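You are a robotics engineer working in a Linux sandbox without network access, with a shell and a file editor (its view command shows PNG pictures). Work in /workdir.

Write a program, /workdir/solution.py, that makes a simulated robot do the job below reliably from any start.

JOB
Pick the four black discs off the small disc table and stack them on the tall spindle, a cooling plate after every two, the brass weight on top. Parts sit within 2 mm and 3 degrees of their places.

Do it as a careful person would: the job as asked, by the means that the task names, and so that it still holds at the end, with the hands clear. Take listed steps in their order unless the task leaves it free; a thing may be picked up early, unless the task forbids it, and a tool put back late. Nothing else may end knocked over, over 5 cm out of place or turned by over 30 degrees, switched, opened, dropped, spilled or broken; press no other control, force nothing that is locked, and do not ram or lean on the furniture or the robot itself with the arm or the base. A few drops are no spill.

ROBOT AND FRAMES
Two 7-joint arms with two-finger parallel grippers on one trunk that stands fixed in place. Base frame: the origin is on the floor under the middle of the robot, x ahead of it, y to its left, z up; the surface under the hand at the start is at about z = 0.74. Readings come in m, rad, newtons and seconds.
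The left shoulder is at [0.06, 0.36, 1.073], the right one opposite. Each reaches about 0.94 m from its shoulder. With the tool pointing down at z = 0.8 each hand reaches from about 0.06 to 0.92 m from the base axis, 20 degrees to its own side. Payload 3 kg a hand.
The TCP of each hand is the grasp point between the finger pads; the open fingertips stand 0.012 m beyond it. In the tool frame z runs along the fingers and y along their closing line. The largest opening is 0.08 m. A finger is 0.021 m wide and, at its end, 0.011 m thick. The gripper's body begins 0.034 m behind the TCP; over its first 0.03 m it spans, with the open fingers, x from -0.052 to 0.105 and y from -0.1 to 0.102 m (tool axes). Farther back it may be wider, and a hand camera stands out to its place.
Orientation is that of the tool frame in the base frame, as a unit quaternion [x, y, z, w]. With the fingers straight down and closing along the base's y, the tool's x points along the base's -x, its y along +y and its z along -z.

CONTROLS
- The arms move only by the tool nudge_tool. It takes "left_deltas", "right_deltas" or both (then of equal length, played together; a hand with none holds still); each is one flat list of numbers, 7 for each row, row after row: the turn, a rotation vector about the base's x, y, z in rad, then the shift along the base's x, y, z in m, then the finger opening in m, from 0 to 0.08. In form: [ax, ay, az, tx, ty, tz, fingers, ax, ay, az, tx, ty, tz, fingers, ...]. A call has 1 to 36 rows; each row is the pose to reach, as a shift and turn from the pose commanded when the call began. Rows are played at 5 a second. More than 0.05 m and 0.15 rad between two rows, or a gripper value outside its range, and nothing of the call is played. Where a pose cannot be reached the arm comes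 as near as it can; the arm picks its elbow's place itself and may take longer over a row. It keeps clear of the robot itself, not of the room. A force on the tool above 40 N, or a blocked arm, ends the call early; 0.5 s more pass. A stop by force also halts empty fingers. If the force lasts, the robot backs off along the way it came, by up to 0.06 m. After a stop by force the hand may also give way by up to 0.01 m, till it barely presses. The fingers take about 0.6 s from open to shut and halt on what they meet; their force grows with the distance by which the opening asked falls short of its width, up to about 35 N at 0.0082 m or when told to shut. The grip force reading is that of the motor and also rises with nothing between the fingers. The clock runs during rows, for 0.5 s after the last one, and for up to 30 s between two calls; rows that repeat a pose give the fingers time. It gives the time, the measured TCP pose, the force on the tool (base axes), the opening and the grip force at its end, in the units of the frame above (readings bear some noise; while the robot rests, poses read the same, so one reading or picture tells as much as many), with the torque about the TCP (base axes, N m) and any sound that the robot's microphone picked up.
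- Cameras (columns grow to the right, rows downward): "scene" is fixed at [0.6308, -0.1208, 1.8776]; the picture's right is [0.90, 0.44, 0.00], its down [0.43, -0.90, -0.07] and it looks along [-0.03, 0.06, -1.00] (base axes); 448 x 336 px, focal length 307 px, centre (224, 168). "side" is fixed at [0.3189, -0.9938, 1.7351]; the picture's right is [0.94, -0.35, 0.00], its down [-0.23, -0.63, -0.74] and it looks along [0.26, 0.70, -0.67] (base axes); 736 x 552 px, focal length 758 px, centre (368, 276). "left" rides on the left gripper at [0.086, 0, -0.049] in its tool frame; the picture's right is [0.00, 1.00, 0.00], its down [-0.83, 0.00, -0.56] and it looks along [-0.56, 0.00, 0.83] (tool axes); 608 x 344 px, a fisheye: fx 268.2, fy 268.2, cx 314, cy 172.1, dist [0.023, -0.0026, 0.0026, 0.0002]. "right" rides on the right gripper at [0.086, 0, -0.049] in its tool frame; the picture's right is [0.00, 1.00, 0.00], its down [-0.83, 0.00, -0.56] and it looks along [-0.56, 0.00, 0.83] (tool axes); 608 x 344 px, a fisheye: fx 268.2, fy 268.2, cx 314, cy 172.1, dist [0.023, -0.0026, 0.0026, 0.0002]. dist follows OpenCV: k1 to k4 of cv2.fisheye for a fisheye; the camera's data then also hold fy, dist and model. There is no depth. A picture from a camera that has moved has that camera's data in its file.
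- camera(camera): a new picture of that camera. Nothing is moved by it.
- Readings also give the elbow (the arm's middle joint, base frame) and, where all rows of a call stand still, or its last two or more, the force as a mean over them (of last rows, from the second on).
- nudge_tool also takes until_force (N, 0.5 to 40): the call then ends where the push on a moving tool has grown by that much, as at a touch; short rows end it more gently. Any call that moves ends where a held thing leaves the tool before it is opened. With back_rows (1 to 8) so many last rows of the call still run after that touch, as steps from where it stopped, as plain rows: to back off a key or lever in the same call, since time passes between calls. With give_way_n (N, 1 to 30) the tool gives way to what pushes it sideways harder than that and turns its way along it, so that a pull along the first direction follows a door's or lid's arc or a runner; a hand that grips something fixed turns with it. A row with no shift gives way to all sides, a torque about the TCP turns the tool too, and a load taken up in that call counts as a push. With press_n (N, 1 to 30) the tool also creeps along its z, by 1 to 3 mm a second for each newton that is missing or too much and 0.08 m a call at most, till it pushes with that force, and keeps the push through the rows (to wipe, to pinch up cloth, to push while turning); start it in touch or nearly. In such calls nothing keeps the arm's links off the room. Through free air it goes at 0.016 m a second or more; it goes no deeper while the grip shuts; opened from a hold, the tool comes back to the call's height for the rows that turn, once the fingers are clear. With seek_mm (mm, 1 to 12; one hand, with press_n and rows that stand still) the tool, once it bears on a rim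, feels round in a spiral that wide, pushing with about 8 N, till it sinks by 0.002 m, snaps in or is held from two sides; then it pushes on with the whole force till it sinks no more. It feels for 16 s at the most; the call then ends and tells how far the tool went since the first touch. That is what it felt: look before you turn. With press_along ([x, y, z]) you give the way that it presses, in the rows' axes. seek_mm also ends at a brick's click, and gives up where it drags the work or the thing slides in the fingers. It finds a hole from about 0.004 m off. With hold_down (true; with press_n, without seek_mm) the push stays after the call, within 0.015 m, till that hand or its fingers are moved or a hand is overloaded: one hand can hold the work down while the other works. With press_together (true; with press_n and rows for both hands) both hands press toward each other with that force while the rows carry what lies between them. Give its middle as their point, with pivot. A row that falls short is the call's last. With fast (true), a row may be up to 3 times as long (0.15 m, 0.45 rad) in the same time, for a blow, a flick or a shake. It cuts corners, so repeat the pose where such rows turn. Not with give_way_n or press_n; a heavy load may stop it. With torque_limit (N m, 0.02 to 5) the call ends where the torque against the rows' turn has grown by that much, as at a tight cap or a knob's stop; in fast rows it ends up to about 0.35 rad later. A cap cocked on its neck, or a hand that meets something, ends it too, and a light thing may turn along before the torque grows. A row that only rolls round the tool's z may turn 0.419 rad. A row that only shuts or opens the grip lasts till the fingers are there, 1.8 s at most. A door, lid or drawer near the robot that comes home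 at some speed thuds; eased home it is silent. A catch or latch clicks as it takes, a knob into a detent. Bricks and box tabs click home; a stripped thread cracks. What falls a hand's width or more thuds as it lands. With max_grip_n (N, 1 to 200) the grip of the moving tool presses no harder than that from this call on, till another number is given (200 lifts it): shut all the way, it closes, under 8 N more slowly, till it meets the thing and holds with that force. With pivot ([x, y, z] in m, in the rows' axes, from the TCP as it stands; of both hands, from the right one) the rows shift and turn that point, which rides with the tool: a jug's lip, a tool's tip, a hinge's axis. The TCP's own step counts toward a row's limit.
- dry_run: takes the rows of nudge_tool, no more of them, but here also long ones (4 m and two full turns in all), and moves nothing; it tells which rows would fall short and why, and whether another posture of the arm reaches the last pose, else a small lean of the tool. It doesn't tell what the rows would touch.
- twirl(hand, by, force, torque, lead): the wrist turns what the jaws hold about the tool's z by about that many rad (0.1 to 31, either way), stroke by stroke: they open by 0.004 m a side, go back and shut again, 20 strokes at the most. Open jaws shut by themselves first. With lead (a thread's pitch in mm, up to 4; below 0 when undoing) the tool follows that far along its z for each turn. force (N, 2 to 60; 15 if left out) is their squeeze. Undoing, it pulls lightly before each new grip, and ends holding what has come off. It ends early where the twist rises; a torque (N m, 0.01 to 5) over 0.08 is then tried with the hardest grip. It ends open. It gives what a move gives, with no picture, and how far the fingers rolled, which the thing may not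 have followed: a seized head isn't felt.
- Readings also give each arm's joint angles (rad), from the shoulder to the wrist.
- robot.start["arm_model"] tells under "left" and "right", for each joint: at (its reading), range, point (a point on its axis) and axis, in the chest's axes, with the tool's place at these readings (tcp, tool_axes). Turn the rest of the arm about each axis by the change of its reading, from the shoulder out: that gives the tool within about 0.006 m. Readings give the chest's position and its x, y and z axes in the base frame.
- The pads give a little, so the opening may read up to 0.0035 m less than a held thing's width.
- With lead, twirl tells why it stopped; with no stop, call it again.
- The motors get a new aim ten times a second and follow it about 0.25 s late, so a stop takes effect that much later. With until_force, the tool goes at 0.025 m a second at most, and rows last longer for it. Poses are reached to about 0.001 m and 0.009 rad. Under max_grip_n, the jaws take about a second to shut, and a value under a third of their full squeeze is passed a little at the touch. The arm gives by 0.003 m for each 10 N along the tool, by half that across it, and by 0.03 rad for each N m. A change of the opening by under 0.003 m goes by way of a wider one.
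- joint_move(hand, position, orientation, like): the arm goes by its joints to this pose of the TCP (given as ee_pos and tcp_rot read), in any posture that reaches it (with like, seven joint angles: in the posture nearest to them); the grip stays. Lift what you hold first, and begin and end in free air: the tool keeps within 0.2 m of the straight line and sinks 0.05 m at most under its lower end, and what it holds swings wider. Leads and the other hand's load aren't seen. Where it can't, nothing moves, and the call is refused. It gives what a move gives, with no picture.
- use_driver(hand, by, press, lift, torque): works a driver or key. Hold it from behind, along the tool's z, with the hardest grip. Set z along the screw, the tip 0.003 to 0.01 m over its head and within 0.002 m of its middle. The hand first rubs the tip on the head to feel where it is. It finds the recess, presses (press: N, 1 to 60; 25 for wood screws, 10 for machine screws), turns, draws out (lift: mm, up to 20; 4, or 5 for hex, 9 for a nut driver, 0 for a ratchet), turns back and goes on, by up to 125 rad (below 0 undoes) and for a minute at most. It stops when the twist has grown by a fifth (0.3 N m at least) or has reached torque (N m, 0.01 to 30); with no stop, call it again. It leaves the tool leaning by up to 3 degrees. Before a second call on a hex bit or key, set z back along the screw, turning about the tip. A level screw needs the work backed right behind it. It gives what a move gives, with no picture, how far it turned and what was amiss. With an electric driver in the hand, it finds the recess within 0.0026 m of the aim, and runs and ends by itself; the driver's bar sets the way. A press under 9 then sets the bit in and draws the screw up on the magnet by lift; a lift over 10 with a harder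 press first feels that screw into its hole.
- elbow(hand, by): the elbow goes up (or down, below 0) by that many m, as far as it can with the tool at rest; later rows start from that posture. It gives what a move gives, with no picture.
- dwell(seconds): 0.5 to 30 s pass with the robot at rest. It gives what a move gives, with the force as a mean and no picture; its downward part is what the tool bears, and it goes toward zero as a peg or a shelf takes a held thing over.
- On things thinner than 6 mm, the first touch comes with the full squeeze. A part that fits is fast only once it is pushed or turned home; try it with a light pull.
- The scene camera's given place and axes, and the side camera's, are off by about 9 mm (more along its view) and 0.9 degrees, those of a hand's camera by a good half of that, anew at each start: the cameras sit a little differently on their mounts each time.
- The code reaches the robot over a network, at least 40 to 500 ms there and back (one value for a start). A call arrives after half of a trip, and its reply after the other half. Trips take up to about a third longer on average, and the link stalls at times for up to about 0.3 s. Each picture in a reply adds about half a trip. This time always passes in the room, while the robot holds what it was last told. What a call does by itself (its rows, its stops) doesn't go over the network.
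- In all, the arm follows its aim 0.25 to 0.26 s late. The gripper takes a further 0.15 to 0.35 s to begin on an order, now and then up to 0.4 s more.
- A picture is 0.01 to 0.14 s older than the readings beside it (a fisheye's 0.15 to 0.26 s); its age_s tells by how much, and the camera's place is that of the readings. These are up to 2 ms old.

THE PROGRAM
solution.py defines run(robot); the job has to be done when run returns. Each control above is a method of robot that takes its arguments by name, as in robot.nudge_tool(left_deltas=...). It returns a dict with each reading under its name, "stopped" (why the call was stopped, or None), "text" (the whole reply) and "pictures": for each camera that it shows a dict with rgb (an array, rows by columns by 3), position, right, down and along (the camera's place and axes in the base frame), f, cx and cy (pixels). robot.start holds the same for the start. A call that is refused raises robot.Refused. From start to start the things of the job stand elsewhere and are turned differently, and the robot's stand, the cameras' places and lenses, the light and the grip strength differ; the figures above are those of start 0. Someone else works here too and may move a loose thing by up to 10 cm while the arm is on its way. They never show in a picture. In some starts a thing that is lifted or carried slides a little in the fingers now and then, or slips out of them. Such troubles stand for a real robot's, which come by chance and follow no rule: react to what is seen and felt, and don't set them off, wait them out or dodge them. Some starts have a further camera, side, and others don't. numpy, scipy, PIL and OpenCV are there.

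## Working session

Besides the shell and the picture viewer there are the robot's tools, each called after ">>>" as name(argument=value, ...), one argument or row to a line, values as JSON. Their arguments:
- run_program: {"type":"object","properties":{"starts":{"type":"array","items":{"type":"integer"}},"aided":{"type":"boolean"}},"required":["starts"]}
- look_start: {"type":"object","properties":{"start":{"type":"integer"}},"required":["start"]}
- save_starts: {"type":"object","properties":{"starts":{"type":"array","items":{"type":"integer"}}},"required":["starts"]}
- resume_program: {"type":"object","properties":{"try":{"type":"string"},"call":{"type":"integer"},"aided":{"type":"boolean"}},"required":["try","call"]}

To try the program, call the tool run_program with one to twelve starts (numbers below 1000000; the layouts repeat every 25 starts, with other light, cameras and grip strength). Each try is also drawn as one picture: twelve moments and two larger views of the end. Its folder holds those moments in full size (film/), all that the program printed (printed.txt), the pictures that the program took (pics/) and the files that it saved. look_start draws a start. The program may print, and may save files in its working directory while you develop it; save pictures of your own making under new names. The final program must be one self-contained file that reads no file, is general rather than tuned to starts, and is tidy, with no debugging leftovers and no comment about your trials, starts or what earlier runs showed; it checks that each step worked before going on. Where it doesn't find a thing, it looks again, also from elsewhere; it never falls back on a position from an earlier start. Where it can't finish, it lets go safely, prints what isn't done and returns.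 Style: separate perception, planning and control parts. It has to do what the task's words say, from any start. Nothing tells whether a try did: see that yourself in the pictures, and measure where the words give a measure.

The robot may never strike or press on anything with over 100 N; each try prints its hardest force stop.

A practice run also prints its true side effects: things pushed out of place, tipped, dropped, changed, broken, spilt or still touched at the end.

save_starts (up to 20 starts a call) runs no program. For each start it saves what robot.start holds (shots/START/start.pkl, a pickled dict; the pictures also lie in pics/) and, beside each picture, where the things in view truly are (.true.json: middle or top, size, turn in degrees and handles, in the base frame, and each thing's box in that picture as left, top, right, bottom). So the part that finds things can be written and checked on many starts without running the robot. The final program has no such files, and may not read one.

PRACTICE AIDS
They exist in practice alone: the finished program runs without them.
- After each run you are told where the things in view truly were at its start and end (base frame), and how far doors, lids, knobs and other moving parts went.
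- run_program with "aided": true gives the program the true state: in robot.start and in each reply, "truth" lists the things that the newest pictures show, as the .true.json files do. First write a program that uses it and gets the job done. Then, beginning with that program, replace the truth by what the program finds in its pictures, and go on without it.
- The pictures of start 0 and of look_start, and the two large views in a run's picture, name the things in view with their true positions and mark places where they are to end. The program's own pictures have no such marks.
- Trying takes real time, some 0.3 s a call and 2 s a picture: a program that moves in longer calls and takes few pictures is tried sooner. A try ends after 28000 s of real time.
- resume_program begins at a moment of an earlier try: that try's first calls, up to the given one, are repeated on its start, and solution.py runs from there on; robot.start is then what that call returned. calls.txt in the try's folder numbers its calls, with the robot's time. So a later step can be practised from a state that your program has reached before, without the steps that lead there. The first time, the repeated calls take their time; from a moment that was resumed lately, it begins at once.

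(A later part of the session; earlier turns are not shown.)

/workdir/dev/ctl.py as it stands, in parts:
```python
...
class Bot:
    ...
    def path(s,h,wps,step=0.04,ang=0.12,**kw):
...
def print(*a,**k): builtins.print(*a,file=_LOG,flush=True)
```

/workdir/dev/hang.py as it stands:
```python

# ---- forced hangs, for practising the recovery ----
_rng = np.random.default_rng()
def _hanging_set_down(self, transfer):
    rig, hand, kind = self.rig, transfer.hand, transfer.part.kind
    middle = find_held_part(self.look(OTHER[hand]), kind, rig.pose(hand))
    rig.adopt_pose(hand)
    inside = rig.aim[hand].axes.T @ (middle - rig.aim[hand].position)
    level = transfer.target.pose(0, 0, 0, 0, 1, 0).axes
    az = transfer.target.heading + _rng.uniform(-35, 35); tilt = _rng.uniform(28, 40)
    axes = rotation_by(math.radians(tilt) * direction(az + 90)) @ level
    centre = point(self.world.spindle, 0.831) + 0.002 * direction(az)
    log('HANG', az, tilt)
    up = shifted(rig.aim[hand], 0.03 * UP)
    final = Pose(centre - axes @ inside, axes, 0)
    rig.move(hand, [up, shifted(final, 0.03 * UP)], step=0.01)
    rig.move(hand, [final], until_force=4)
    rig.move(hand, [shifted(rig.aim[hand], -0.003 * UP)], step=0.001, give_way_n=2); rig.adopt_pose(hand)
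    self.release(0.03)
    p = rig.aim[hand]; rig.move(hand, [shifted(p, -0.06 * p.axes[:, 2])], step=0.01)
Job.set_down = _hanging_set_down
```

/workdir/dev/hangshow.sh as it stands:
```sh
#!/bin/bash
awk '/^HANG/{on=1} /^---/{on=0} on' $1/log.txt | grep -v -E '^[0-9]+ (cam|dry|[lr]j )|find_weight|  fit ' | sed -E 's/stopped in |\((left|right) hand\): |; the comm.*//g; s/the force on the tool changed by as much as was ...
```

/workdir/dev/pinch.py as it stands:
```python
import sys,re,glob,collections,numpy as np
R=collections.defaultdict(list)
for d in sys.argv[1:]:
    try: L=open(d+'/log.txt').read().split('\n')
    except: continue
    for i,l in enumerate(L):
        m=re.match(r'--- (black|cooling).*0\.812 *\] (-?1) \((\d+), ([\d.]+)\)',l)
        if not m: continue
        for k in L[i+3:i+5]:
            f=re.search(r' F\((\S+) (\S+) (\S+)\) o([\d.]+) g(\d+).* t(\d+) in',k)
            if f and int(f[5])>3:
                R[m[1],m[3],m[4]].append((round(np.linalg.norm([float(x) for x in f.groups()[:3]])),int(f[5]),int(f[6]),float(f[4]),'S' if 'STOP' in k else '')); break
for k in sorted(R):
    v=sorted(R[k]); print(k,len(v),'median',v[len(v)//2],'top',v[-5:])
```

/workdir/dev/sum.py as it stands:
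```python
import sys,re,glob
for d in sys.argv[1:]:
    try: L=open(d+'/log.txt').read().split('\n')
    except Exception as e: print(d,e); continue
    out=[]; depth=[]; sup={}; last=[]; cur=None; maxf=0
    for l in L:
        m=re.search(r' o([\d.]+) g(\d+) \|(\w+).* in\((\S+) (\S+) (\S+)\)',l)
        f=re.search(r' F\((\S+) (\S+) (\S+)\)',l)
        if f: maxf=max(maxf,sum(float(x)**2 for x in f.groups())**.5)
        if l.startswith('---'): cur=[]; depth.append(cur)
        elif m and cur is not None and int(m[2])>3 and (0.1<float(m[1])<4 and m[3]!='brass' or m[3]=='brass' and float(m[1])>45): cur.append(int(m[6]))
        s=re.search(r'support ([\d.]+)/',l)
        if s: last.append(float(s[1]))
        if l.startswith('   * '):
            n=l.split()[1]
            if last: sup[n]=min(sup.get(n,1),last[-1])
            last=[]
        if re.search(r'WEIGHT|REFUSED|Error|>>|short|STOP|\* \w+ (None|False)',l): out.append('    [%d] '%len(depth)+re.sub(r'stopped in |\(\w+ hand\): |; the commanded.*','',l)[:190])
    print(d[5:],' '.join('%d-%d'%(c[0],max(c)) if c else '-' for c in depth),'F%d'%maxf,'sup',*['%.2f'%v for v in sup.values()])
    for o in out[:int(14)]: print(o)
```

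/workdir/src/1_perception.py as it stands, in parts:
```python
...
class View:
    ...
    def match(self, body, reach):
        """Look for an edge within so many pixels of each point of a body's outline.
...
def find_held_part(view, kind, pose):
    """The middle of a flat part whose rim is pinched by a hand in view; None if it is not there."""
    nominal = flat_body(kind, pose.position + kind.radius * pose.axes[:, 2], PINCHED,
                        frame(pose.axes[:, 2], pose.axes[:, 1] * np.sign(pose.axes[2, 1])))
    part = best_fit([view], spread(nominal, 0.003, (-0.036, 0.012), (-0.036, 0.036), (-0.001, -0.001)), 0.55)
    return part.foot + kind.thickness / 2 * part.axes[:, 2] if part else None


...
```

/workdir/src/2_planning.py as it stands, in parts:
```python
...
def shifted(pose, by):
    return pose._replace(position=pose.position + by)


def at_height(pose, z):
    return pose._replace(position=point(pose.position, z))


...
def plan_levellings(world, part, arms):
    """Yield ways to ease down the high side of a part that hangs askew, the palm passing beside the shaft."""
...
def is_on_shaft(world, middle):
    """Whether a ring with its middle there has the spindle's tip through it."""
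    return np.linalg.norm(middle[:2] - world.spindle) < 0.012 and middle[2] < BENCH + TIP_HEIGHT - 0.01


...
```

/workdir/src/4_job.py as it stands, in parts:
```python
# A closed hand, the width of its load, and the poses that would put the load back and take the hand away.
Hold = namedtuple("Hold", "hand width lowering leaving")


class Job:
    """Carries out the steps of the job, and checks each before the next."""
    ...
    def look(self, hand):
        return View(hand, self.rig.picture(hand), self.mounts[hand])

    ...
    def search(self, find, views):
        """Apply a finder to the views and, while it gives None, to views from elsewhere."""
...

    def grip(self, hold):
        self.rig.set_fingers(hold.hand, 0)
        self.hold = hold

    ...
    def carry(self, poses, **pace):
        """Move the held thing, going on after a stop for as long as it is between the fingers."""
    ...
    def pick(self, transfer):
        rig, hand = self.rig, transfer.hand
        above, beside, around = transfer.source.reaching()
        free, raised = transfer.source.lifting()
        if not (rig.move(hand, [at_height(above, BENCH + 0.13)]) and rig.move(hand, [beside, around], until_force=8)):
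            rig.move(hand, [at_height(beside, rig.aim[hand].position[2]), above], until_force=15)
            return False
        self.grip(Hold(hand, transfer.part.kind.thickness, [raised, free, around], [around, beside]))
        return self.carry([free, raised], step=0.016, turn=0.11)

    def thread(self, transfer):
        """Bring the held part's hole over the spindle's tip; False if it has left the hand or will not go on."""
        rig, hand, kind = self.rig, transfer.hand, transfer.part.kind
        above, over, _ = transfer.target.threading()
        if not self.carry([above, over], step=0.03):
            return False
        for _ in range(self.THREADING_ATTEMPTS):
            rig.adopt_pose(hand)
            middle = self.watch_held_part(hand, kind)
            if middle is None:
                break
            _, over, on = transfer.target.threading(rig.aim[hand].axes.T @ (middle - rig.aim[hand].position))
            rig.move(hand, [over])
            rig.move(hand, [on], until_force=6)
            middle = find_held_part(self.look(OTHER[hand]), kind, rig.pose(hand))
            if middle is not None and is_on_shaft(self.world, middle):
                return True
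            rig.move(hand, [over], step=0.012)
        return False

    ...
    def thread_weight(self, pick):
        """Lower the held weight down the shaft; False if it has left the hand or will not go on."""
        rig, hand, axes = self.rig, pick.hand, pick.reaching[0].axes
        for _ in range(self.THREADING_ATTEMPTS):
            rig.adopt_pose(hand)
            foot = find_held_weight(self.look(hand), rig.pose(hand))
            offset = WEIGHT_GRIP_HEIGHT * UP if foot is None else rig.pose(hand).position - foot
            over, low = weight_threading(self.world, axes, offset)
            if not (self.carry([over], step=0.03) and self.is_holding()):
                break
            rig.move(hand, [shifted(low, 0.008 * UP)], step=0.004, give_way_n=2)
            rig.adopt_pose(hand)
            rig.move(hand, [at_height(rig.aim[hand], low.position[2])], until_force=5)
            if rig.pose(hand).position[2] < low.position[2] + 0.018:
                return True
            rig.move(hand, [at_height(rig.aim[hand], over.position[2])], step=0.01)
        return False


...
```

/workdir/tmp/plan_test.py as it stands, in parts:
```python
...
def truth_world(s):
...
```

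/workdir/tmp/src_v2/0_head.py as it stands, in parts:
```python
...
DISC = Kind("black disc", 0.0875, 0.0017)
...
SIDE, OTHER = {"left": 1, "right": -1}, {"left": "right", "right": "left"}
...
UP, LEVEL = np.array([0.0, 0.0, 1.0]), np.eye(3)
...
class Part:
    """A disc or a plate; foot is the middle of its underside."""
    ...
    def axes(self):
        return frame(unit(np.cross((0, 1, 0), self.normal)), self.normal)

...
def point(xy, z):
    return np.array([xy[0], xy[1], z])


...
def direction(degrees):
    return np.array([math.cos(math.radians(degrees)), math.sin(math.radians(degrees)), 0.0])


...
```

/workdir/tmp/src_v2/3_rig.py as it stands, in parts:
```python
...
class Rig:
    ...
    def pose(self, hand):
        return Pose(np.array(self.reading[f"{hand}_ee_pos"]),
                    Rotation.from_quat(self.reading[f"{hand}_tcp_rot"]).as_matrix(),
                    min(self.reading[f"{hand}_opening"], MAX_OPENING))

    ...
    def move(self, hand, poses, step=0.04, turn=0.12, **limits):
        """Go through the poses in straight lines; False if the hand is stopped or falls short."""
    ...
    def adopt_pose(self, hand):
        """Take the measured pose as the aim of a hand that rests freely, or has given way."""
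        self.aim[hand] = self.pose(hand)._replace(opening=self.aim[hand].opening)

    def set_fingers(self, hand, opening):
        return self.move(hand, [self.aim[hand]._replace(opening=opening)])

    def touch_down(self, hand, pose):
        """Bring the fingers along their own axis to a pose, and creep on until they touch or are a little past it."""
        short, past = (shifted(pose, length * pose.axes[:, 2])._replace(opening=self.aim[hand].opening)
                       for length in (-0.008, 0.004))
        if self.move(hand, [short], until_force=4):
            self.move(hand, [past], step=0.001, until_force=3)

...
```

```bash
cd /workdir && cat > tmp/lev_test.py <<'EOF'
import sys
sys.argv=['x']+sys.argv[1:]
src=open('tmp/plan_test.py').read().split("if __name__")[0]
exec(src)
for s in map(int,sys.argv[1:]):
    w=truth_world(s); w.waiting.pop(0); out=[]
    t0=time.time()
    for az in range(0,360,30):
        n=direction(az)*math.sin(.2)+UP*math.cos(.2)
        r=next(plan_levellings(w,Part(DISC,point(w.spindle,0.79),n),arms),None)
        if r is None: out.append('NONE'); continue
        h=np.degrees(np.arctan2(*(-r.path[0].axes[1::-1,0])))
        out.append('%s%+d'%(r.hand[0],round((h-az+180)%360-180)))
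    print(s,'%.0fs'%(time.time()-t0),*out,flush=True)
EOF
export OMP_NUM_THREADS=1; (python3 tmp/lev_test.py $(seq 0 12) > tmp/o1 &  python3 tmp/lev_test.py $(seq 13 24) > tmp/o2; wait); cat tmp/o1 tmp/o2
```

```text
0 1s r+0 r+0 r+0 r+0 r+0 r+0 r-12 r+0 r+0 r+0 r+0 r+0
1 1s r+0 r+0 r+0 r+0 r+0 r+0 r-12 r+0 r+0 r+0 r+0 r+0
2 1s r+0 r+0 r+0 r+0 r+0 r+0 r-12 r+0 r+0 r+0 r+0 r+0
3 0s r+0 r+0 r+0 r+0 r+0 r+0 r-12 r+0 r+0 r+0 r+0 r+0
4 0s r+0 r+0 r+0 r+0 r+0 r+0 r-12 r+0 r+0 r+0 r+0 r+0
5 0s r+0 r+0 r+0 r+0 r+0 r+0 r-12 r+0 r+0 r+0 r+0 r+0
6 0s r+0 r+0 r+0 r+0 r+0 r+0 r-12 r+0 r+0 r+0 r+0 r+0
7 0s r+0 r+0 r+0 r+0 r+0 r+0 r-12 r+0 r+0 r+0 r+0 r+0
8 0s r+0 r+0 r+0 r+0 r+0 r+0 r-12 r+0 r+0 r+0 r+0 r+0
9 0s r+0 r+0 r+0 r+0 r+0 r+0 r-12 r+0 r+0 r+0 r+0 r+0
10 1s r+0 r+0 r+0 r+0 r+0 r+0 r-12 r+0 r-12 r+0 r+0 r+0
11 1s r+0 r+0 r+0 r+0 r+0 r+0 r-12 r+0 r+0 r+0 r+0 r+0
12 1s r+0 r+0 r+0 r+0 r+0 r+0 r-12 r+0 r+0 r+0 r+0 r+0
13 1s r+0 r+0 r+0 r+0 r+0 r+0 r-12 r+0 r+0 r+0 r+0 r+0
14 1s r+0 r+0 r+0 r+0 r+0 r+0 r-12 r+0 r+0 r+0 r+0 r+0
15 1s r+0 r+0 r+0 r+0 r+0 r+0 r-12 r+0 r-12 r+0 r+0 r+0
16 0s r+0 r+0 r+0 r+0 r+0 r+0 r-12 r+0 r+0 r+0 r+0 r+0
17 0s r+0 r+0 r+0 r+0 r+0 r+0 r-12 r+0 r+0 r+0 r+0 r+0
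18 0s r+0 r+0 r+0 r+0 r+0 r+0 r-12 r+0 r+0 r+0 r+0 r+0
19 0s r+0 r+0 r+0 r+0 r+0 r+0 r-12 r+0 r+0 r+0 r+0 r+0
20 1s r+0 r+0 r+0 r+0 r+0 r+0 r-12 r+0 r+0 r+0 r+0 r+0
21 1s r+0 r+0 r+0 r+0 r+0 r+0 r-12 r+0 r+0 r+0 r+0 r+0
22 0s r+0 r+0 r+0 r+0 r+0 r+0 r-12 r+0 r+0 r+0 r+0 r+0
23 1s r+0 r+0 r+0 r+0 r+0 r+0 r-12 r+0 r-12 r+0 r+0 r+0
24 1s l+0 l+0 l+0 l+0 l+0 l+0 l-12 l+0 l+0 l+0 l+0 l+0
```

```bash
cd /workdir && python3 - <<'EOF'
def sub(path, old, new):
    s=open(path).read(); assert s.count(old)==1,(path,old,s.count(old)); open(path,'w').write(s.replace(old,new))
sub('src/3_rig.py','''    def set_fingers(self, hand, opening):
        return self.move(hand, [self.aim[hand]._replace(opening=opening)])
''','''    def set_fingers(self, hand, opening, **limits):
        return self.move(hand, [self.aim[hand]._replace(opening=opening)], **limits)
''')
sub('src/4_job.py','''    def grip(self, hold):
        self.rig.set_fingers(hold.hand, 0)
''','''    def grip(self, hold, squeeze=FULL_SQUEEZE):
        self.rig.set_fingers(hold.hand, 0, max_grip_n=squeeze)
''')
sub('src/4_job.py','''[raised, free, around], [around, beside]))''','''[raised, free, around], [around, beside]), RIM_SQUEEZE)''')
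sub('src/4_job.py','''self.carry([above, over], step=0.03)''','''self.carry([above, over], step=0.03, max_grip_n=FULL_SQUEEZE)''')
sub('src/4_job.py','''Hold = namedtuple("Hold", "hand width lowering leaving")
''','''Hold = namedtuple("Hold", "hand width lowering leaving")
# In newtons. Slanted fingers pry a part against its peg, so they squeeze less until it is lifted.
RIM_SQUEEZE, FULL_SQUEEZE = 26, 200
''')
EOF
dev/build.sh dev/harness.py dev/spy_run.py dev/hang.py
```

```text
(no output)
```

>>> run_program(
  starts=[101,77,78,79],
  aided=true,
)

```text
start 101: the program ran to its end; ended at 315 s after 112 calls; force stops 0; side effects: none; picture: runs/050_start101/film.png
truly, at the start (base frame, m): black disc middle [0.629, 0.384, 0.813], turned -90.0 degrees; black disc middle [0.629, 0.177, 0.813], turned -90.0 degrees; small cooling plate middle [0.836, -0.03, 0.813], turned -90.0 degrees; black disc middle [0.836, 0.384, 0.813], turned -90.0 degrees; black disc middle [0.836, 0.177, 0.813], turned -90.0 degrees; small cooling plate middle [0.836, -0.24, 0.813], turned -90.0 degrees; brass ring weight middle [0.745, -0.177, 0.757], turned 58.0 degrees
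truly, at the end (base frame, m): black disc middle [0.628, -0.045, 0.791], turned -99.0 degrees; black disc middle [0.628, -0.045, 0.791], turned -110.0 degrees; small cooling plate middle [0.836, -0.03, 0.813], turned -90.0 degrees; black disc middle [0.836, 0.384, 0.813], turned -90.0 degrees; black disc middle [0.836, 0.177, 0.813], turned -90.0 degrees; small cooling plate middle [0.836, -0.24, 0.813], turned -90.0 degrees; brass ring weight middle [0.745, -0.177, 0.757], turned 58.0 degrees
Stopped: a black disc does not lie flat on the spindle. Not stacked: black disc, cooling plate, black disc, black disc, cooling plate, brass weight.

start 77: the program ran to its end; ended at 487 s after 221 calls; force stops 0; side effects: none; picture: runs/050_start77/film.png
truly, at the start (base frame, m): black disc middle [0.529, 0.284, 0.813], turned -90.0 degrees; black disc middle [0.529, 0.077, 0.813], turned -90.0 degrees; small cooling plate middle [0.736, -0.13, 0.813], turned -90.0 degrees; black disc middle [0.736, 0.284, 0.813], turned -90.0 degrees; black disc middle [0.736, 0.077, 0.813], turned -90.0 degrees; small cooling plate middle [0.736, -0.34, 0.813], turned -90.0 degrees; brass ring weight middle [0.462, -0.277, 0.757], turned 68.0 degrees
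truly, at the end (base frame, m): black disc middle [0.528, -0.145, 0.776], turned -107.0 degrees; black disc middle [0.528, -0.145, 0.775], turned -104.0 degrees; small cooling plate middle [0.528, -0.145, 0.784], turned -57.0 degrees; black disc middle [0.528, -0.145, 0.781], turned -85.0 degrees; black disc middle [0.528, -0.145, 0.782], turned -113.0 degrees; small cooling plate middle [0.528, -0.145, 0.778], turned -56.0 degrees; brass ring weight middle [0.528, -0.145, 0.803], turned 69.0 degrees
Done: four discs, two cooling plates and the brass weight are on the spindle.

start 78: the program ran to its end; ended at 491 s after 211 calls; force stops 0; side effects: none; picture: runs/050_start78/film.png
truly, at the start (base frame, m): black disc middle [0.629, 0.233, 0.813], turned -90.0 degrees; black disc middle [0.629, 0.026, 0.813], turned -90.0 degrees; small cooling plate middle [0.836, -0.18, 0.813], turned -90.0 degrees; black disc middle [0.836, 0.233, 0.813], turned -90.0 degrees; black disc middle [0.836, 0.026, 0.813], turned -90.0 degrees; small cooling plate middle [0.836, -0.39, 0.813], turned -90.0 degrees; brass ring weight middle [0.628, -0.374, 0.757], turned 96.0 degrees
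truly, at the end (base frame, m): black disc middle [0.628, -0.195, 0.776], turned -113.0 degrees; black disc middle [0.628, -0.195, 0.775], turned -105.0 degrees; small cooling plate middle [0.628, -0.195, 0.784], turned -86.0 degrees; black disc middle [0.628, -0.195, 0.781], turned -86.0 degrees; black disc middle [0.628, -0.195, 0.782], turned -111.0 degrees; small cooling plate middle [0.628, -0.195, 0.778], turned -88.0 degrees; brass ring weight middle [0.628, -0.196, 0.803], turned 97.0 degrees
Done: four discs, two cooling plates and the brass weight are on the spindle.

start 79: the program ran to its end; ended at 514 s after 221 calls; force stops 0; side effects: none; picture: runs/050_start79/film.png
truly, at the start (base frame, m): black disc middle [0.529, 0.384, 0.813], turned -90.0 degrees; black disc middle [0.529, 0.177, 0.813], turned -90.0 degrees; small cooling plate middle [0.736, -0.03, 0.813], turned -90.0 degrees; black disc middle [0.736, 0.384, 0.813], turned -90.0 degrees; black disc middle [0.736, 0.177, 0.813], turned -90.0 degrees; small cooling plate middle [0.736, -0.24, 0.813], turned -90.0 degrees; brass ring weight middle [0.44, -0.196, 0.757], turned 176.0 degrees
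truly, at the end (base frame, m): black disc middle [0.528, -0.045, 0.776], turned -87.0 degrees; black disc middle [0.528, -0.045, 0.775], turned -112.0 degrees; small cooling plate middle [0.528, -0.045, 0.784], turned -63.0 degrees; black disc middle [0.528, -0.045, 0.781], turned -86.0 degrees; black disc middle [0.528, -0.045, 0.782], turned -114.0 degrees; small cooling plate middle [0.528, -0.045, 0.778], turned -68.0 degrees; brass ring weight middle [0.528, -0.045, 0.803], turned 176.0 degrees
Done: four discs, two cooling plates and the brass weight are on the spindle.
```

```bash
cd /workdir && dev/hangshow.sh runs/050_start101 | grep -v find_held | cut -c1-120; for s in 77 78 79; do echo $s; grep find_threaded runs/050_start$s/log.txt | python3 -c "
import sys,re,math
for l in sys.stdin:
    v=[float(x) for x in re.findall(r'-?\d+\.\d*',l)]
    print('%.3f/%.0f'%(v[2],math.degrees(math.acos(min(v[5],1)))),end=' ')
print()"; done; python3 dev/pinch.py runs/050*
```

```text
HANG 20.296515292162432 38.63406634294371
31 ln t64 (0.584 -0.065 0.903) p39 F(0 -0 -1) o1.2 g27 |black (0.633 -0.045 0.860) t39
32 ln t66 (0.583 -0.065 0.872) p39 F(0 1 1) o1.2 g27 |black (0.632 -0.044 0.830) t39
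33 ln t68 (0.582 -0.064 0.870) p38 F(2 -0 1) o1.2 g27 |black (0.632 -0.044 0.828) t38
34 ln t69 (0.581 -0.064 0.869) p39 F(0 -1 1) o30.6 g0 |black (0.631 -0.044 0.825) t31
35 ln t71 (0.538 -0.080 0.906) p39 F(0 0 -0) o30.6 g0 |black (0.631 -0.044 0.825) t31
36 ln t77 (0.538 -0.080 1.029) p39 F(0 1 1) o30.6 g0
   * find_threaded_part (([ 0.6308, -0.0435,  0.8243]), ([0.4896, 0.1722, 0.8548])) 1.6s
HANG -81.08684900677537 30.518423139541344
61 ln t145 (0.599 0.002 0.888) p29 F(1 -1 -1) o1.3 g27 |black (0.626 -0.045 0.859) t31
62 ln t148 (0.598 -0.001 0.867) p28 F(2 -3 -2) o1.3 g27 |black (0.626 -0.048 0.837) t30 STOP row 1 touch
63 ln t149 (0.599 -0.001 0.864) p28 F(1 -4 1) o1.3 g27 |black (0.626 -0.048 0.836) t30
64 ln t151 (0.599 -0.001 0.864) p28 F(-0 0 0) o30.5 g0 |black (0.628 -0.047 0.824) t27
65 ln t153 (0.570 0.046 0.891) p29 F(0 -0 -1) o30.5 g0 |black (0.628 -0.047 0.824) t27
66 ln t160 (0.571 0.047 1.029) p29 F(-1 0 0) o30.5 g0
   * find_threaded_part (([ 0.6298, -0.0475,  0.824 ]), ([ 0.0635, -0.4585,  0.8864])) 1.6s
77
0.825/32 0.772/0 0.824/27 0.774/0 0.823/26 0.778/0 0.827/33 0.778/0 0.823/29 0.780/0 0.824/20 0.784/0 
78
0.826/35 0.773/0 0.823/29 0.774/0 0.824/24 0.777/0 0.823/28 0.777/0 0.824/28 0.780/0 0.783/0 
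79
0.824/35 0.771/0 0.823/28 0.773/0 0.825/27 0.778/0 0.824/29 0.777/0 0.823/20 0.779/0 0.824/27 0.784/0 
('black', '38', '0.02') 11 median (10, 23, 5, 22.3, '') top [(10, 24, 6, 21.7, ''), (11, 23, 4, 23.9, ''), (11, 23, 6, 21.7, ''), (11, 26, 4, 23.1, ''), (11, 26, 6, 21.3, '')]
('black', '52', '0.016') 3 median (14, 20, 9, 32.4, '') top [(13, 20, 10, 31.0, ''), (14, 20, 9, 32.4, ''), (16, 19, 8, 28.7, '')]
('cooling', '38', '0.02') 6 median (10, 22, 5, 23.0, '') top [(9, 20, 4, 25.4, ''), (10, 21, 5, 23.4, ''), (10, 22, 5, 23.0, ''), (10, 24, 4, 25.0, ''), (12, 24, 5, 23.7, '')]
```

```bash
cd /workdir && awk '/^HANG/{on=1} on' runs/050_start101/log.txt | grep -v -E '^[0-9]+ (cam|dry|[lr]j )|find_weight|find_held' | sed -E 's/stopped in |\((left|right) hand\): |; the comm.*//g; s/the force on the tool changed by as much as was asked/touch/; s/array//g; s/ in\([^)]*\)//' | cut -c1-140 | awk 'NR>7' | grep -v -E '^(5[0-9]|6[0-6]) '
```

```text
     fit [ 0.6297 -0.044   0.8253] support 0.83/0.70
   * find_threaded_part (([ 0.6308, -0.0435,  0.8243]), ([0.4896, 0.1722, 0.8548])) 1.6s
--- return right [ 0.5535 -0.0712  0.822 ] [ 0.  0. -1.] [-0.9434 -0.3318 -0.    ]
42 rn t89 (0.584 -0.061 0.915) p90 F(-0 0 0) o24.3 g0 |black (0.631 -0.044 0.825) t31
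43 rn t94 (0.561 -0.067 0.848) p90 F(-1 0 0) o24.3 g0 |black (0.628 -0.045 0.775) t0
44 rn t99 (0.554 -0.070 0.792) p90 F(0 0 1) o24.3 g0 |black (0.628 -0.045 0.775) t0
45 rn t110 (0.552 -0.072 1.033) p90 F(-0 0 0) o24.3 g0
     fit [ 0.6295 -0.0447  0.7732] support 0.83/0.70
   * find_threaded_part (([ 0.6297, -0.0445,  0.7729]), ([0.0097, 0.0026, 0.9999])) 1.5s
     fit [ 0.7463 -0.1778  0.7412] support 0.88/0.70
--- black disc left [0.6307 0.3841 0.812 ] -1 (38, 0.02) -54 -61
     fit [ 0.6291 -0.0382  0.8643] support 0.72/0.55
     fit [ 0.6302 -0.0446  0.8257] support 0.90/0.55
     fit [ 0.6303 -0.0444  0.8257] support 0.90/0.55
HANG -81.08684900677537 30.518423139541344
     fit [ 0.6296 -0.0472  0.8241] support 0.96/0.70
   * find_threaded_part (([ 0.6298, -0.0475,  0.824 ]), ([ 0.0635, -0.4585,  0.8864])) 1.6s
--- return right [0.618  0.0345 0.822 ] [ 0. -0. -1.] [-0.1373  0.9905 -0.    ]
72 rn t173 (0.620 0.004 0.916) p90 F(0 -0 1) o24.3 g0 |black (0.628 -0.047 0.824) t27
73 rn t179 (0.620 0.025 0.847) p90 F(-1 0 -0) o24.3 g0 |black (0.628 -0.045 0.789) t14
74 rn t182 (0.619 0.034 0.825) p89 F(-0 -1 3) o24.0 g0 |black (0.628 -0.045 0.789) t16 STOP row 12 touch
75 rn t192 (0.620 0.033 1.029) p90 F(0 1 0) o24.3 g0
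     fit [ 0.6289 -0.0451  0.7895] support 0.76/0.70
   * find_threaded_part (([ 0.6288, -0.0453,  0.7888]), ([-0.0332, -0.2756,  0.9607])) 1.5s
--- return right [0.6386 0.0347 0.822 ] [-0. -0. -1.] [ 0.1195  0.9928 -0.    ]
81 rn t207 (0.635 0.004 0.916) p90 F(-0 0 1) o24.3 g0 |black (0.628 -0.045 0.790) t16
82 rn t213 (0.637 0.027 0.847) p90 F(-0 1 0) o24.3 g0 |black (0.628 -0.045 0.790) t16
83 rn t216 (0.639 0.033 0.827) p90 F(-2 -1 4) o24.2 g0 |black (0.628 -0.045 0.790) t17 STOP row 11 touch
84 rn t225 (0.639 0.035 1.029) p90 F(0 -0 -0) o24.3 g0
     fit [ 0.6288 -0.0449  0.7897] support 0.74/0.70
   * find_threaded_part (([ 0.6288, -0.0454,  0.7911]), ([-0.0392, -0.2553,  0.9661])) 1.7s
--- return right [0.6573 0.0301 0.822 ] [-0. -0. -1.] [ 0.3538  0.9353 -0.    ]
90 rn t240 (0.645 0.004 0.917) p90 F(-0 0 1) o24.3 g0 |black (0.628 -0.045 0.790) t16
91 rn t245 (0.654 0.023 0.846) p90 F(0 0 0) o24.3 g0 |black (0.628 -0.045 0.790) t16
92 rn t248 (0.658 0.030 0.828) p90 F(-1 -3 4) o24.3 g1 |black (0.628 -0.045 0.790) t17 STOP row 11 touch
93 rn t257 (0.657 0.029 1.027) p90 F(0 0 1) o24.3 g0
     fit [ 0.6291 -0.045   0.7895] support 0.76/0.70
   * find_threaded_part (([ 0.6292, -0.0451,  0.7893]), ([0.0448, 0.2628, 0.9638])) 1.8s
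--- return right [ 0.6156 -0.1236  0.822 ] [ 0.  0. -1.] [-0.1681 -0.9858 -0.    ]
99 rn t268 (0.623 -0.091 0.916) p90 F(-1 -0 1) o24.3 g0 |black (0.628 -0.045 0.791) t16
100 rn t274 (0.617 -0.116 0.847) p90 F(-1 0 -1) o24.3 g0 |black (0.628 -0.045 0.791) t16
101 rn t277 (0.616 -0.123 0.829) p90 F(1 1 2) o24.3 g0 |black (0.628 -0.045 0.791) t17 STOP row 11 touch
102 rn t286 (0.615 -0.125 1.031) p90 F(-0 -0 0) o24.3 g0
     fit [ 0.6295 -0.0445  0.7905] support 0.74/0.70
   * find_threaded_part (([ 0.6297, -0.0444,  0.7905]), ([0.0393, 0.2587, 0.9651])) 1.8s
--- return right [ 0.6337 -0.1246  0.822 ] [-0.  0. -1.] [ 0.0587 -0.9983 -0.    ]
108 rn t295 (0.632 -0.095 0.915) p90 F(-0 0 -0) o24.3 g0 |black (0.628 -0.045 0.791) t16
109 rn t300 (0.634 -0.118 0.847) p90 F(-1 0 0) o24.3 g0 |black (0.628 -0.045 0.791) t16
110 rn t304 (0.633 -0.122 0.829) p90 F(0 2 4) o24.2 g0 |black (0.628 -0.045 0.791) t18 STOP row 11 touch
111 rn t313 (0.633 -0.123 1.029) p90 F(-1 0 0) o24.3 g0
```

View /workdir/runs/050_start101/film.png

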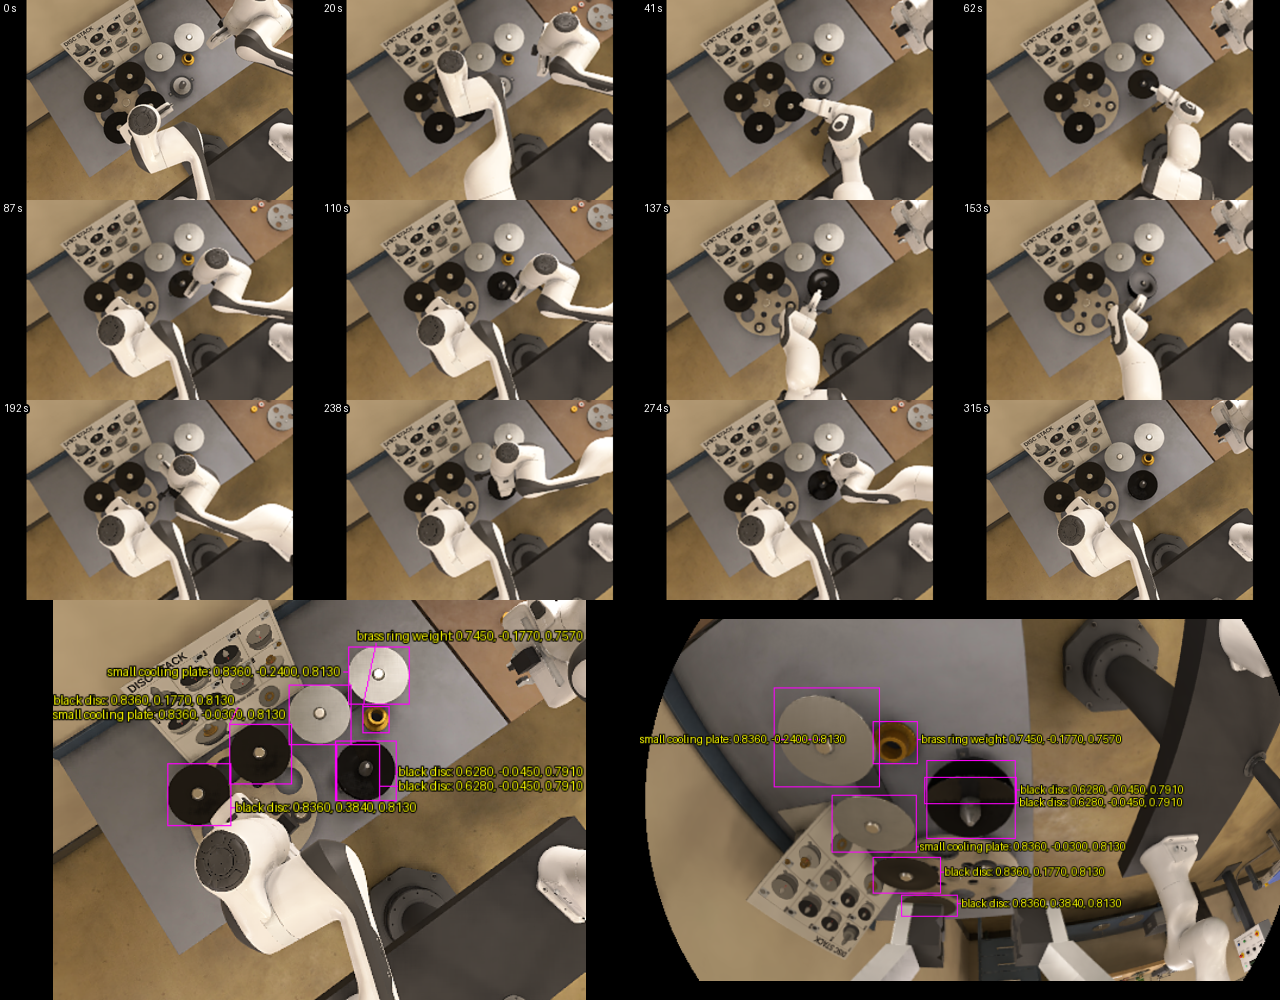

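```bash
cd /workdir && cat > dev/threads.py <<'EOF'
import sys,re,collections,numpy as np
rows=[]
for d in sys.argv[1:]:
    try: L=[l for l in open(d+'/log.txt').read().split('\n') if re.match(r'\d+ [lr]n |HANG|---',l)]
    except: continue
    for i,l in enumerate(L):
        m=re.search(r'\((\S+) (\S+) (0\.8[345]\d)\) p1[0-3] F.* o1[12]\.\d g\d \|(\w+) \(\S+ \S+ (\S+)\) t(\d+)',l)
        if not m: continue
        b=next(k for k in L[i-1::-1] if re.search(r' o[0-3]\.\d ',k))
        p=re.search(r'\(\S+ \S+ (\S+)\) p\d+ F\((\S+) (\S+) (\S+)\).*\|\w+ \(\S+ \S+ (\S+)\) t(\d+)',b)
        n=re.search(r'\|\w+ \(\S+ \S+ (\S+)\) t(\d+)',L[i+1])
        rows.append((m[4],'STOP' in b,float(p[1]),float(p[5]),float(m[5]),int(m[6]),n and int(n[2]),'STOP' in L[i+1]))
C=collections.Counter((r[0],r[1]) for r in rows); print(len(rows),dict(C))
for k in sorted(C):
    v=[r for r in rows if r[:2]==k]
    print(k,'middle z before',sorted(collections.Counter(round(r[3]*1e3) for r in v).items()))
    print('   tilt after release',sorted(collections.Counter(r[5] for r in v).items()),'after lowering',dict(collections.Counter(r[6:] for r in v)))
EOF
python3 dev/threads.py runs/03[3-9]_* runs/040*
```

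```text
195 {('black', True): 31, ('small', False): 42, ('black', False): 101, ('small', True): 21}
('black', False) middle z before [(821, 1), (823, 7), (824, 17), (825, 21), (826, 20), (827, 15), (828, 11), (829, 4), (830, 5)]
   tilt after release [(10, 1), (11, 4), (12, 56), (13, 26), (14, 7), (15, 5), (16, 2)] after lowering {(0, False): 101}
('black', True) middle z before [(824, 1), (825, 3), (826, 1), (828, 5), (829, 5), (830, 3), (831, 3), (832, 3), (833, 3), (834, 2), (835, 2)]
   tilt after release [(12, 5), (13, 8), (14, 6), (15, 1), (16, 1), (17, 1), (18, 4), (19, 4), (20, 1)] after lowering {(0, False): 31}
('small', False) middle z before [(824, 16), (825, 14), (826, 8), (827, 2), (828, 2)]
   tilt after release [(10, 6), (11, 8), (12, 24), (13, 4)] after lowering {(0, False): 42}
('small', True) middle z before [(823, 2), (824, 2), (825, 2), (826, 6), (827, 2), (828, 1), (829, 1), (831, 1), (832, 1), (833, 1), (834, 2)]
   tilt after release [(11, 4), (12, 9), (13, 2), (14, 1), (15, 1), (16, 2), (17, 1), (18, 1)] after lowering {(0, False): 21}
```

```bash
cd /workdir && python3 - <<'EOF'
def sub(path, old, new):
    s=open(path).read(); assert s.count(old)==1,(path,old,s.count(old)); open(path,'w').write(s.replace(old,new))
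sub('src/4_job.py','''            rig.move(hand, [on], until_force=6)
            middle = find_held_part(self.look(OTHER[hand]), kind, rig.pose(hand))
            if middle is not None and is_on_shaft(self.world, middle):
                return True
''','''            touched = not rig.move(hand, [on], until_force=6)
            middle = find_held_part(self.look(OTHER[hand]), kind, rig.pose(hand))
            if middle is not None and is_on_shaft(self.world, middle):
                if touched:
                    rig.slide_down(hand, on.position[2], step=0.0015)
                return True
''')
sub('src/4_job.py','''            rig.move(hand, [shifted(low, 0.008 * UP)], step=0.004, give_way_n=2)
            rig.adopt_pose(hand)
''','''            rig.slide_down(hand, low.position[2] + 0.008, step=0.004)
''')
sub('src/3_rig.py','''    def touch_down(''','''    def slide_down(self, hand, z, step):
        """Lower a held ring to a height, giving way sideways so that the spindle centres it."""
        self.move(hand, [at_height(self.aim[hand], z)], step=step, give_way_n=2)
        self.adopt_pose(hand)

    def touch_down(''')
EOF
cat > dev/bias.py <<'EOF'

# ---- a deliberate aiming error, for practising the threading ----
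_rng = np.random.default_rng()
_watch = Job.watch_held_part
def _biased(self, hand, kind):
    m = _watch(self, hand, kind)
    if m is None: return m
    z = self.rig.pose(hand).axes[:, 2]
    a = math.degrees(math.atan2(z[1], z[0])) + _rng.choice([0, 0, 0, 45, -45, 90, -90, 180])
    return m + _rng.uniform(0.002, 0.004) * direction(a)
Job.watch_held_part = _biased
EOF
dev/build.sh dev/harness.py dev/spy_run.py dev/bias.py
```

```text
(no output)
```

>>> run_program(
  starts=[101,80,81,82],
  aided=true,
)

```text
start 101: the program ran to its end; ended at 329 s after 141 calls; force stops 0; side effects: none; picture: runs/051_start101/film.png
truly, at the start (base frame, m): black disc middle [0.629, 0.384, 0.813], turned -90.0 degrees; black disc middle [0.629, 0.177, 0.813], turned -90.0 degrees; small cooling plate middle [0.836, -0.03, 0.813], turned -90.0 degrees; black disc middle [0.836, 0.384, 0.813], turned -90.0 degrees; black disc middle [0.836, 0.177, 0.813], turned -90.0 degrees; small cooling plate middle [0.836, -0.24, 0.813], turned -90.0 degrees; brass ring weight middle [0.745, -0.177, 0.757], turned 58.0 degrees
truly, at the end (base frame, m): black disc middle [0.628, -0.045, 0.776], turned -99.0 degrees; black disc middle [0.628, -0.045, 0.775], turned -107.0 degrees; small cooling plate middle [0.628, -0.045, 0.784], turned -83.0 degrees; black disc middle [0.628, -0.045, 0.781], turned -92.0 degrees; black disc middle [0.628, -0.045, 0.782], turned -112.0 degrees; small cooling plate middle [0.628, -0.045, 0.778], turned -68.0 degrees; brass ring weight middle [0.628, -0.045, 0.803], turned 57.0 degrees
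Done: four discs, two cooling plates and the brass weight are on the spindle.

start 80: the program ran to its end; ended at 331 s after 157 calls; force stops 0; side effects: none; picture: runs/051_start80/film.png
truly, at the start (base frame, m): black disc middle [0.629, 0.384, 0.813], turned -90.0 degrees; black disc middle [0.629, 0.177, 0.813], turned -90.0 degrees; small cooling plate middle [0.836, -0.03, 0.813], turned -90.0 degrees; black disc middle [0.836, 0.384, 0.813], turned -90.0 degrees; black disc middle [0.836, 0.177, 0.813], turned -90.0 degrees; small cooling plate middle [0.836, -0.24, 0.813], turned -90.0 degrees; brass ring weight middle [0.736, -0.356, 0.757], turned -134.0 degrees
truly, at the end (base frame, m): black disc middle [0.628, -0.045, 0.776], turned -98.0 degrees; black disc middle [0.628, -0.045, 0.775], turned -107.0 degrees; small cooling plate middle [0.628, -0.044, 0.784], turned -64.0 degrees; black disc middle [0.628, -0.045, 0.781], turned -88.0 degrees; black disc middle [0.628, -0.045, 0.782], turned -112.0 degrees; small cooling plate middle [0.628, -0.045, 0.778], turned -85.0 degrees; brass ring weight middle [0.628, -0.045, 0.803], turned -136.0 degrees
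Done: four discs, two cooling plates and the brass weight are on the spindle.

start 81: the program ran to its end; ended at 295 s after 143 calls; force stops 0; side effects: none; picture: runs/051_start81/film.png
truly, at the start (base frame, m): black disc middle [0.629, 0.384, 0.813], turned -90.0 degrees; black disc middle [0.629, 0.177, 0.813], turned -90.0 degrees; small cooling plate middle [0.836, -0.03, 0.813], turned -90.0 degrees; black disc middle [0.836, 0.384, 0.813], turned -90.0 degrees; black disc middle [0.836, 0.177, 0.813], turned -90.0 degrees; small cooling plate middle [0.836, -0.24, 0.813], turned -90.0 degrees; brass ring weight middle [0.616, -0.219, 0.757], turned -127.0 degrees
truly, at the end (base frame, m): black disc middle [0.628, -0.045, 0.776], turned -100.0 degrees; black disc middle [0.628, -0.045, 0.775], turned -105.0 degrees; small cooling plate middle [0.628, -0.045, 0.784], turned -95.0 degrees; black disc middle [0.628, -0.045, 0.781], turned -88.0 degrees; black disc middle [0.628, -0.045, 0.782], turned -114.0 degrees; small cooling plate middle [0.628, -0.045, 0.778], turned -96.0 degrees; brass ring weight middle [0.628, -0.045, 0.803], turned -125.0 degrees
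Done: four discs, two cooling plates and the brass weight are on the spindle.

start 82: the program ran to its end; ended at 306 s after 147 calls; force stops 0; side effects: none; picture: runs/051_start82/film.png
truly, at the start (base frame, m): black disc middle [0.529, 0.383, 0.813], turned -90.0 degrees; black disc middle [0.529, 0.176, 0.813], turned -90.0 degrees; small cooling plate middle [0.736, -0.03, 0.813], turned -90.0 degrees; black disc middle [0.736, 0.383, 0.813], turned -90.0 degrees; black disc middle [0.736, 0.176, 0.813], turned -90.0 degrees; small cooling plate middle [0.736, -0.24, 0.813], turned -90.0 degrees; brass ring weight middle [0.603, 0.046, 0.757], turned 31.0 degrees; leaflet middle [0.964, 0.024, 0.873], turned -88.0 degrees
truly, at the end (base frame, m): black disc middle [0.528, -0.045, 0.776], turned -97.0 degrees; black disc middle [0.528, -0.045, 0.775], turned -114.0 degrees; small cooling plate middle [0.528, -0.045, 0.784], turned -64.0 degrees; black disc middle [0.528, -0.045, 0.781], turned -89.0 degrees; black disc middle [0.528, -0.045, 0.782], turned -99.0 degrees; small cooling plate middle [0.528, -0.045, 0.778], turned -66.0 degrees; brass ring weight middle [0.528, -0.045, 0.803], turned 31.0 degrees
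Done: four discs, two cooling plates and the brass weight are on the spindle.
```

```bash
cd /workdir && python3 dev/sum.py runs/051* | grep -v touch | grep -v 'changed by as' | cut -c1-220; for s in 101 80 81 82; do grep -E '^[0-9]+ [lr]n ' runs/051_start$s/log.txt | grep -A3 -E ' p1[0-3] .*STOP' | sed -E 's/STOP.*/STOP/; s/ in\([^)]*\)//; s/^[0-9]+ .n t[0-9]+ //' | cut -c1-130; done | head -64
```

```text
051_start101 62-63 57-57 61-61 58-58 65-67 70-71 11-12 F15 sup 0.72 0.72 0.83 0.81 0.80
    [6] 111 rn t256 (0.793 0.006 0.845) p37 F(3 -4 7) o11.4 g27 |small (0.844 -0.037 0.820) t20 in(-2 21 68) STOP row 4 the held thing left the tool
051_start80 72-74 67-68 79-81 66-67 68-70 74-75 - 11-12 F12 sup 0.76 0.75 0.86 0.84 0.87
    [1] 24 ln t42 (0.584 0.143 0.840) p28 F(2 3 5) o5.2 g21 |black (0.638 0.185 0.818) t17 in(-1 13 71) STOP row 4 the held thing left the tool
    [2] 42 ln t78 (0.596 0.432 0.839) p28 F(2 -2 5) o6.4 g17 |black (0.633 0.380 0.821) t18 in(1 -14 65) STOP row 4 the held thing left the tool
    [3] 61 rn t118 (0.821 -0.298 0.844) p28 F(-0 3 10) o5.7 g29 |small (0.839 -0.225 0.818) t19 in(-1 12 78) STOP row 4 the held thing left the tool
    [5] 98 ln t200 (0.794 0.138 0.837) p41 F(-1 1 7) o14.9 g17 |black (0.841 0.183 0.819) t16 in(2 28 61) STOP row 4 the held thing left the tool
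    [7]    WEIGHT MOVED [ 0.736 -0.356  0.757] [ 0.697 -0.29   0.757]
051_start81 62-63 56-58 62-63 63-64 73-75 67-69 10-11 F13 sup 0.75 0.62 0.85 0.84 0.87
    [5] 95 ln t194 (0.794 0.138 0.842) p37 F(3 4 5) o8.9 g22 |black (0.845 0.186 0.818) t19 in(1 23 70) STOP row 4 the held thing left the tool
051_start82 67-67 72-72 75-82 67-68 81-82 72-73 12-13 F16 sup 0.75 0.72 0.82 0.89 0.89
    [1] 24 ln t43 (0.486 0.139 0.836) p29 F(1 0 5) o8.2 g17 |black (0.533 0.181 0.820) t16 in(1 16 63) STOP row 3 the held thing left the tool
    [2] 43 ln t84 (0.501 0.433 0.840) p28 F(1 -6 8) o5.5 g36 |black (0.534 0.373 0.819) t17 in(2 -13 70) STOP row 4 the held thing left the tool
    [3] 62 rn t124 (0.710 -0.292 0.842) p28 F(2 5 7) o7.1 g31 |small (0.741 -0.228 0.819) t18 in(-2 13 73) STOP row 4 the held thing left the tool
    [4] 80 ln t164 (0.710 0.429 0.845) p26 F(-1 -4 11) o3.1 g34 |black (0.740 0.374 0.821) t22 in(2 -7 67) STOP row 4 the held thing left the tool
    [5] 99 ln t207 (0.681 0.154 0.843) p37 F(0 1 5) o6.9 g16 |black (0.751 0.183 0.817) t18 in(-0 25 76) STOP row 4 the held thing left the tool
    [6] 117 rn t244 (0.708 -0.084 0.839) p28 F(-0 1 5) o9.1 g22 |small (0.738 -0.023 0.820) t16 in(0 16 69) STOP row 4 the held thing left the tool
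(0.570 -0.067 0.846) p11 F(3 -1 0) o1.5 g27 |black (0.627 -0.044 0.833) t11 STOP
(0.571 -0.067 0.838) p10 F(6 -1 2) o1.5 g27 |black (0.628 -0.044 0.827) t10
(0.571 -0.067 0.838) p10 F(-0 0 -1) o12.6 g0 |black (0.628 -0.045 0.823) t12
(0.541 -0.077 0.784) p54 F(0 -0 -1) o23.1 g0 |black (0.628 -0.045 0.775) t0
--
(0.566 -0.069 0.847) p11 F(3 0 1) o1.2 g27 |black (0.626 -0.045 0.835) t10 STOP
(0.567 -0.068 0.840) p9 F(5 -0 5) o1.3 g27 |black (0.627 -0.044 0.831) t8
(0.567 -0.068 0.840) p9 F(0 -1 -0) o12.2 g0 |black (0.628 -0.045 0.822) t13
(0.543 -0.077 0.790) p55 F(-0 -0 -0) o24.5 g0 |black (0.628 -0.045 0.775) t0
--
(0.570 -0.006 0.848) p10 F(-0 0 -3) o3.0 g27 |small (0.630 -0.041 0.835) t10 STOP
(0.569 -0.008 0.838) p9 F(-2 -4 2) o3.0 g27 |small (0.629 -0.045 0.828) t9
(0.569 -0.008 0.838) p9 F(-0 0 -0) o12.0 g0 |small (0.628 -0.045 0.823) t10
(0.546 -0.001 0.796) p54 F(0 0 -0) o24.1 g0 |black (0.628 -0.045 0.775) t0
(0.598 0.013 0.842) p11 F(2 -1 0) o1.0 g40 |black (0.628 -0.045 0.829) t11 STOP
(0.597 0.013 0.839) p11 F(4 -2 0) o1.0 g40 |black (0.628 -0.045 0.826) t11
(0.597 0.013 0.839) p11 F(-0 1 -0) o12.1 g0 |black (0.628 -0.045 0.823) t11
(0.582 0.036 0.784) p54 F(0 -1 -0) o24.0 g0 |black (0.628 -0.045 0.775) t0
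--
(0.617 -0.124 0.847) p10 F(2 1 0) o2.9 g40 |small (0.627 -0.045 0.833) t10 STOP
(0.618 -0.123 0.839) p9 F(2 5 -0) o2.9 g40 |small (0.628 -0.045 0.827) t9
(0.617 -0.123 0.838) p9 F(0 0 -4) o12.6 g3 |small (0.628 -0.045 0.818) t11
(0.618 -0.139 0.789) p54 F(0 -0 1) o24.2 g0 |black (0.628 -0.045 0.775) t0
--
(0.598 0.014 0.844) p10 F(2 -2 1) o1.2 g40 |black (0.628 -0.044 0.832) t10 STOP
(0.599 0.014 0.839) p10 F(2 -4 1) o1.2 g41 |black (0.628 -0.045 0.827) t10
(0.599 0.014 0.839) p10 F(-0 1 -1) o12.3 g0 |black (0.628 -0.045 0.819) t12
(0.583 0.038 0.789) p54 F(0 -1 -0) o24.1 g0 |black (0.628 -0.045 0.775) t0
--
(0.566 -0.068 0.844) p11 F(2 -0 1) o1.2 g40 |black (0.628 -0.043 0.831) t11 STOP
(0.564 -0.068 0.841) p10 F(3 -1 7) o1.3 g40 |black (0.628 -0.043 0.830) t9
(0.564 -0.068 0.841) p9 F(0 1 0) o12.3 g0 |black (0.628 -0.045 0.823) t13
(0.541 -0.077 0.789) p55 F(0 -0 -0) o24.0 g0 |black (0.628 -0.045 0.775) t0
--
(0.625 -0.115 0.845) p10 F(0 0 -2) o2.9 g40 |small (0.628 -0.043 0.830) t11 STOP
(0.625 -0.118 0.837) p10 F(-1 -2 0) o2.8 g40 |small (0.628 -0.045 0.824) t10
(0.624 -0.115 0.837) p10 F(-0 0 -0) o11.9 g0 |small (0.628 -0.045 0.819) t11
(0.618 -0.133 0.795) p54 F(-0 0 1) o24.6 g0 |black (0.628 -0.045 0.775) t0
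(0.573 -0.070 0.843) p11 F(1 2 1) o1.2 g22 |black (0.629 -0.046 0.831) t11 STOP
(0.572 -0.070 0.837) p11 F(0 5 2) o1.2 g22 |black (0.628 -0.045 0.825) t11
(0.572 -0.070 0.836) p11 F(0 0 0) o12.6 g0 |black (0.628 -0.045 0.819) t11
(0.543 -0.078 0.784) p54 F(-1 -0 0) o24.3 g0 |black (0.628 -0.045 0.775) t0
--
(0.593 -0.098 0.847) p10 F(0 2 -2) o3.1 g22 |small (0.628 -0.048 0.837) t10 STOP
(0.593 -0.098 0.842) p8 F(2 6 5) o3.0 g22 |small (0.628 -0.047 0.834) t8
(0.593 -0.098 0.842) p8 F(0 -1 -2) o12.1 g0 |small (0.628 -0.045 0.824) t13
(0.574 -0.123 0.786) p55 F(0 0 0) o24.1 g0 |black (0.628 -0.045 0.775) t0
--
(0.599 0.010 0.842) p11 F(2 -1 0) o1.0 g22 |black (0.627 -0.046 0.832) t11 STOP
(0.599 0.010 0.841) p10 F(5 -1 6) o1.1 g22 |black (0.627 -0.046 0.830) t9
(0.599 0.010 0.841) p10 F(-1 0 1) o12.4 g0 |black (0.628 -0.045 0.823) t12
(0.583 0.036 0.787) p55 F(-1 1 -1) o24.5 g0 |black (0.628 -0.045 0.775) t0
--
(0.558 -0.067 0.847) p11 F(2 -1 1) o1.2 g22 |black (0.627 -0.042 0.833) t10 STOP
(0.558 -0.067 0.841) p10 F(4 -1 5) o1.5 g22 |black (0.628 -0.043 0.831) t8
(0.558 -0.066 0.840) p9 F(0 0 0) o12.3 g0 |black (0.628 -0.045 0.823) t15
(0.539 -0.075 0.789) p55 F(0 0 0) o23.7 g0 |black (0.628 -0.045 0.775) t0
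--
(0.590 -0.104 0.849) p10 F(2 3 -0) o2.8 g22 |small (0.628 -0.048 0.837) t10 STOP
(0.591 -0.102 0.840) p7 F(2 6 4) o3.2 g22 |small (0.629 -0.046 0.832) t7
(0.591 -0.103 0.839) p7 F(-0 -0 -2) o12.5 g1 |small (0.628 -0.045 0.823) t10
(0.575 -0.123 0.795) p55 F(0 0 1) o23.7 g0 |black (0.628 -0.045 0.775) t0
(0.461 -0.064 0.849) p10 F(2 1 1) o1.1 g38 |black (0.525 -0.046 0.837) t10 STOP
(0.464 -0.063 0.841) p8 F(5 1 5) o1.1 g39 |black (0.527 -0.046 0.832) t8
```

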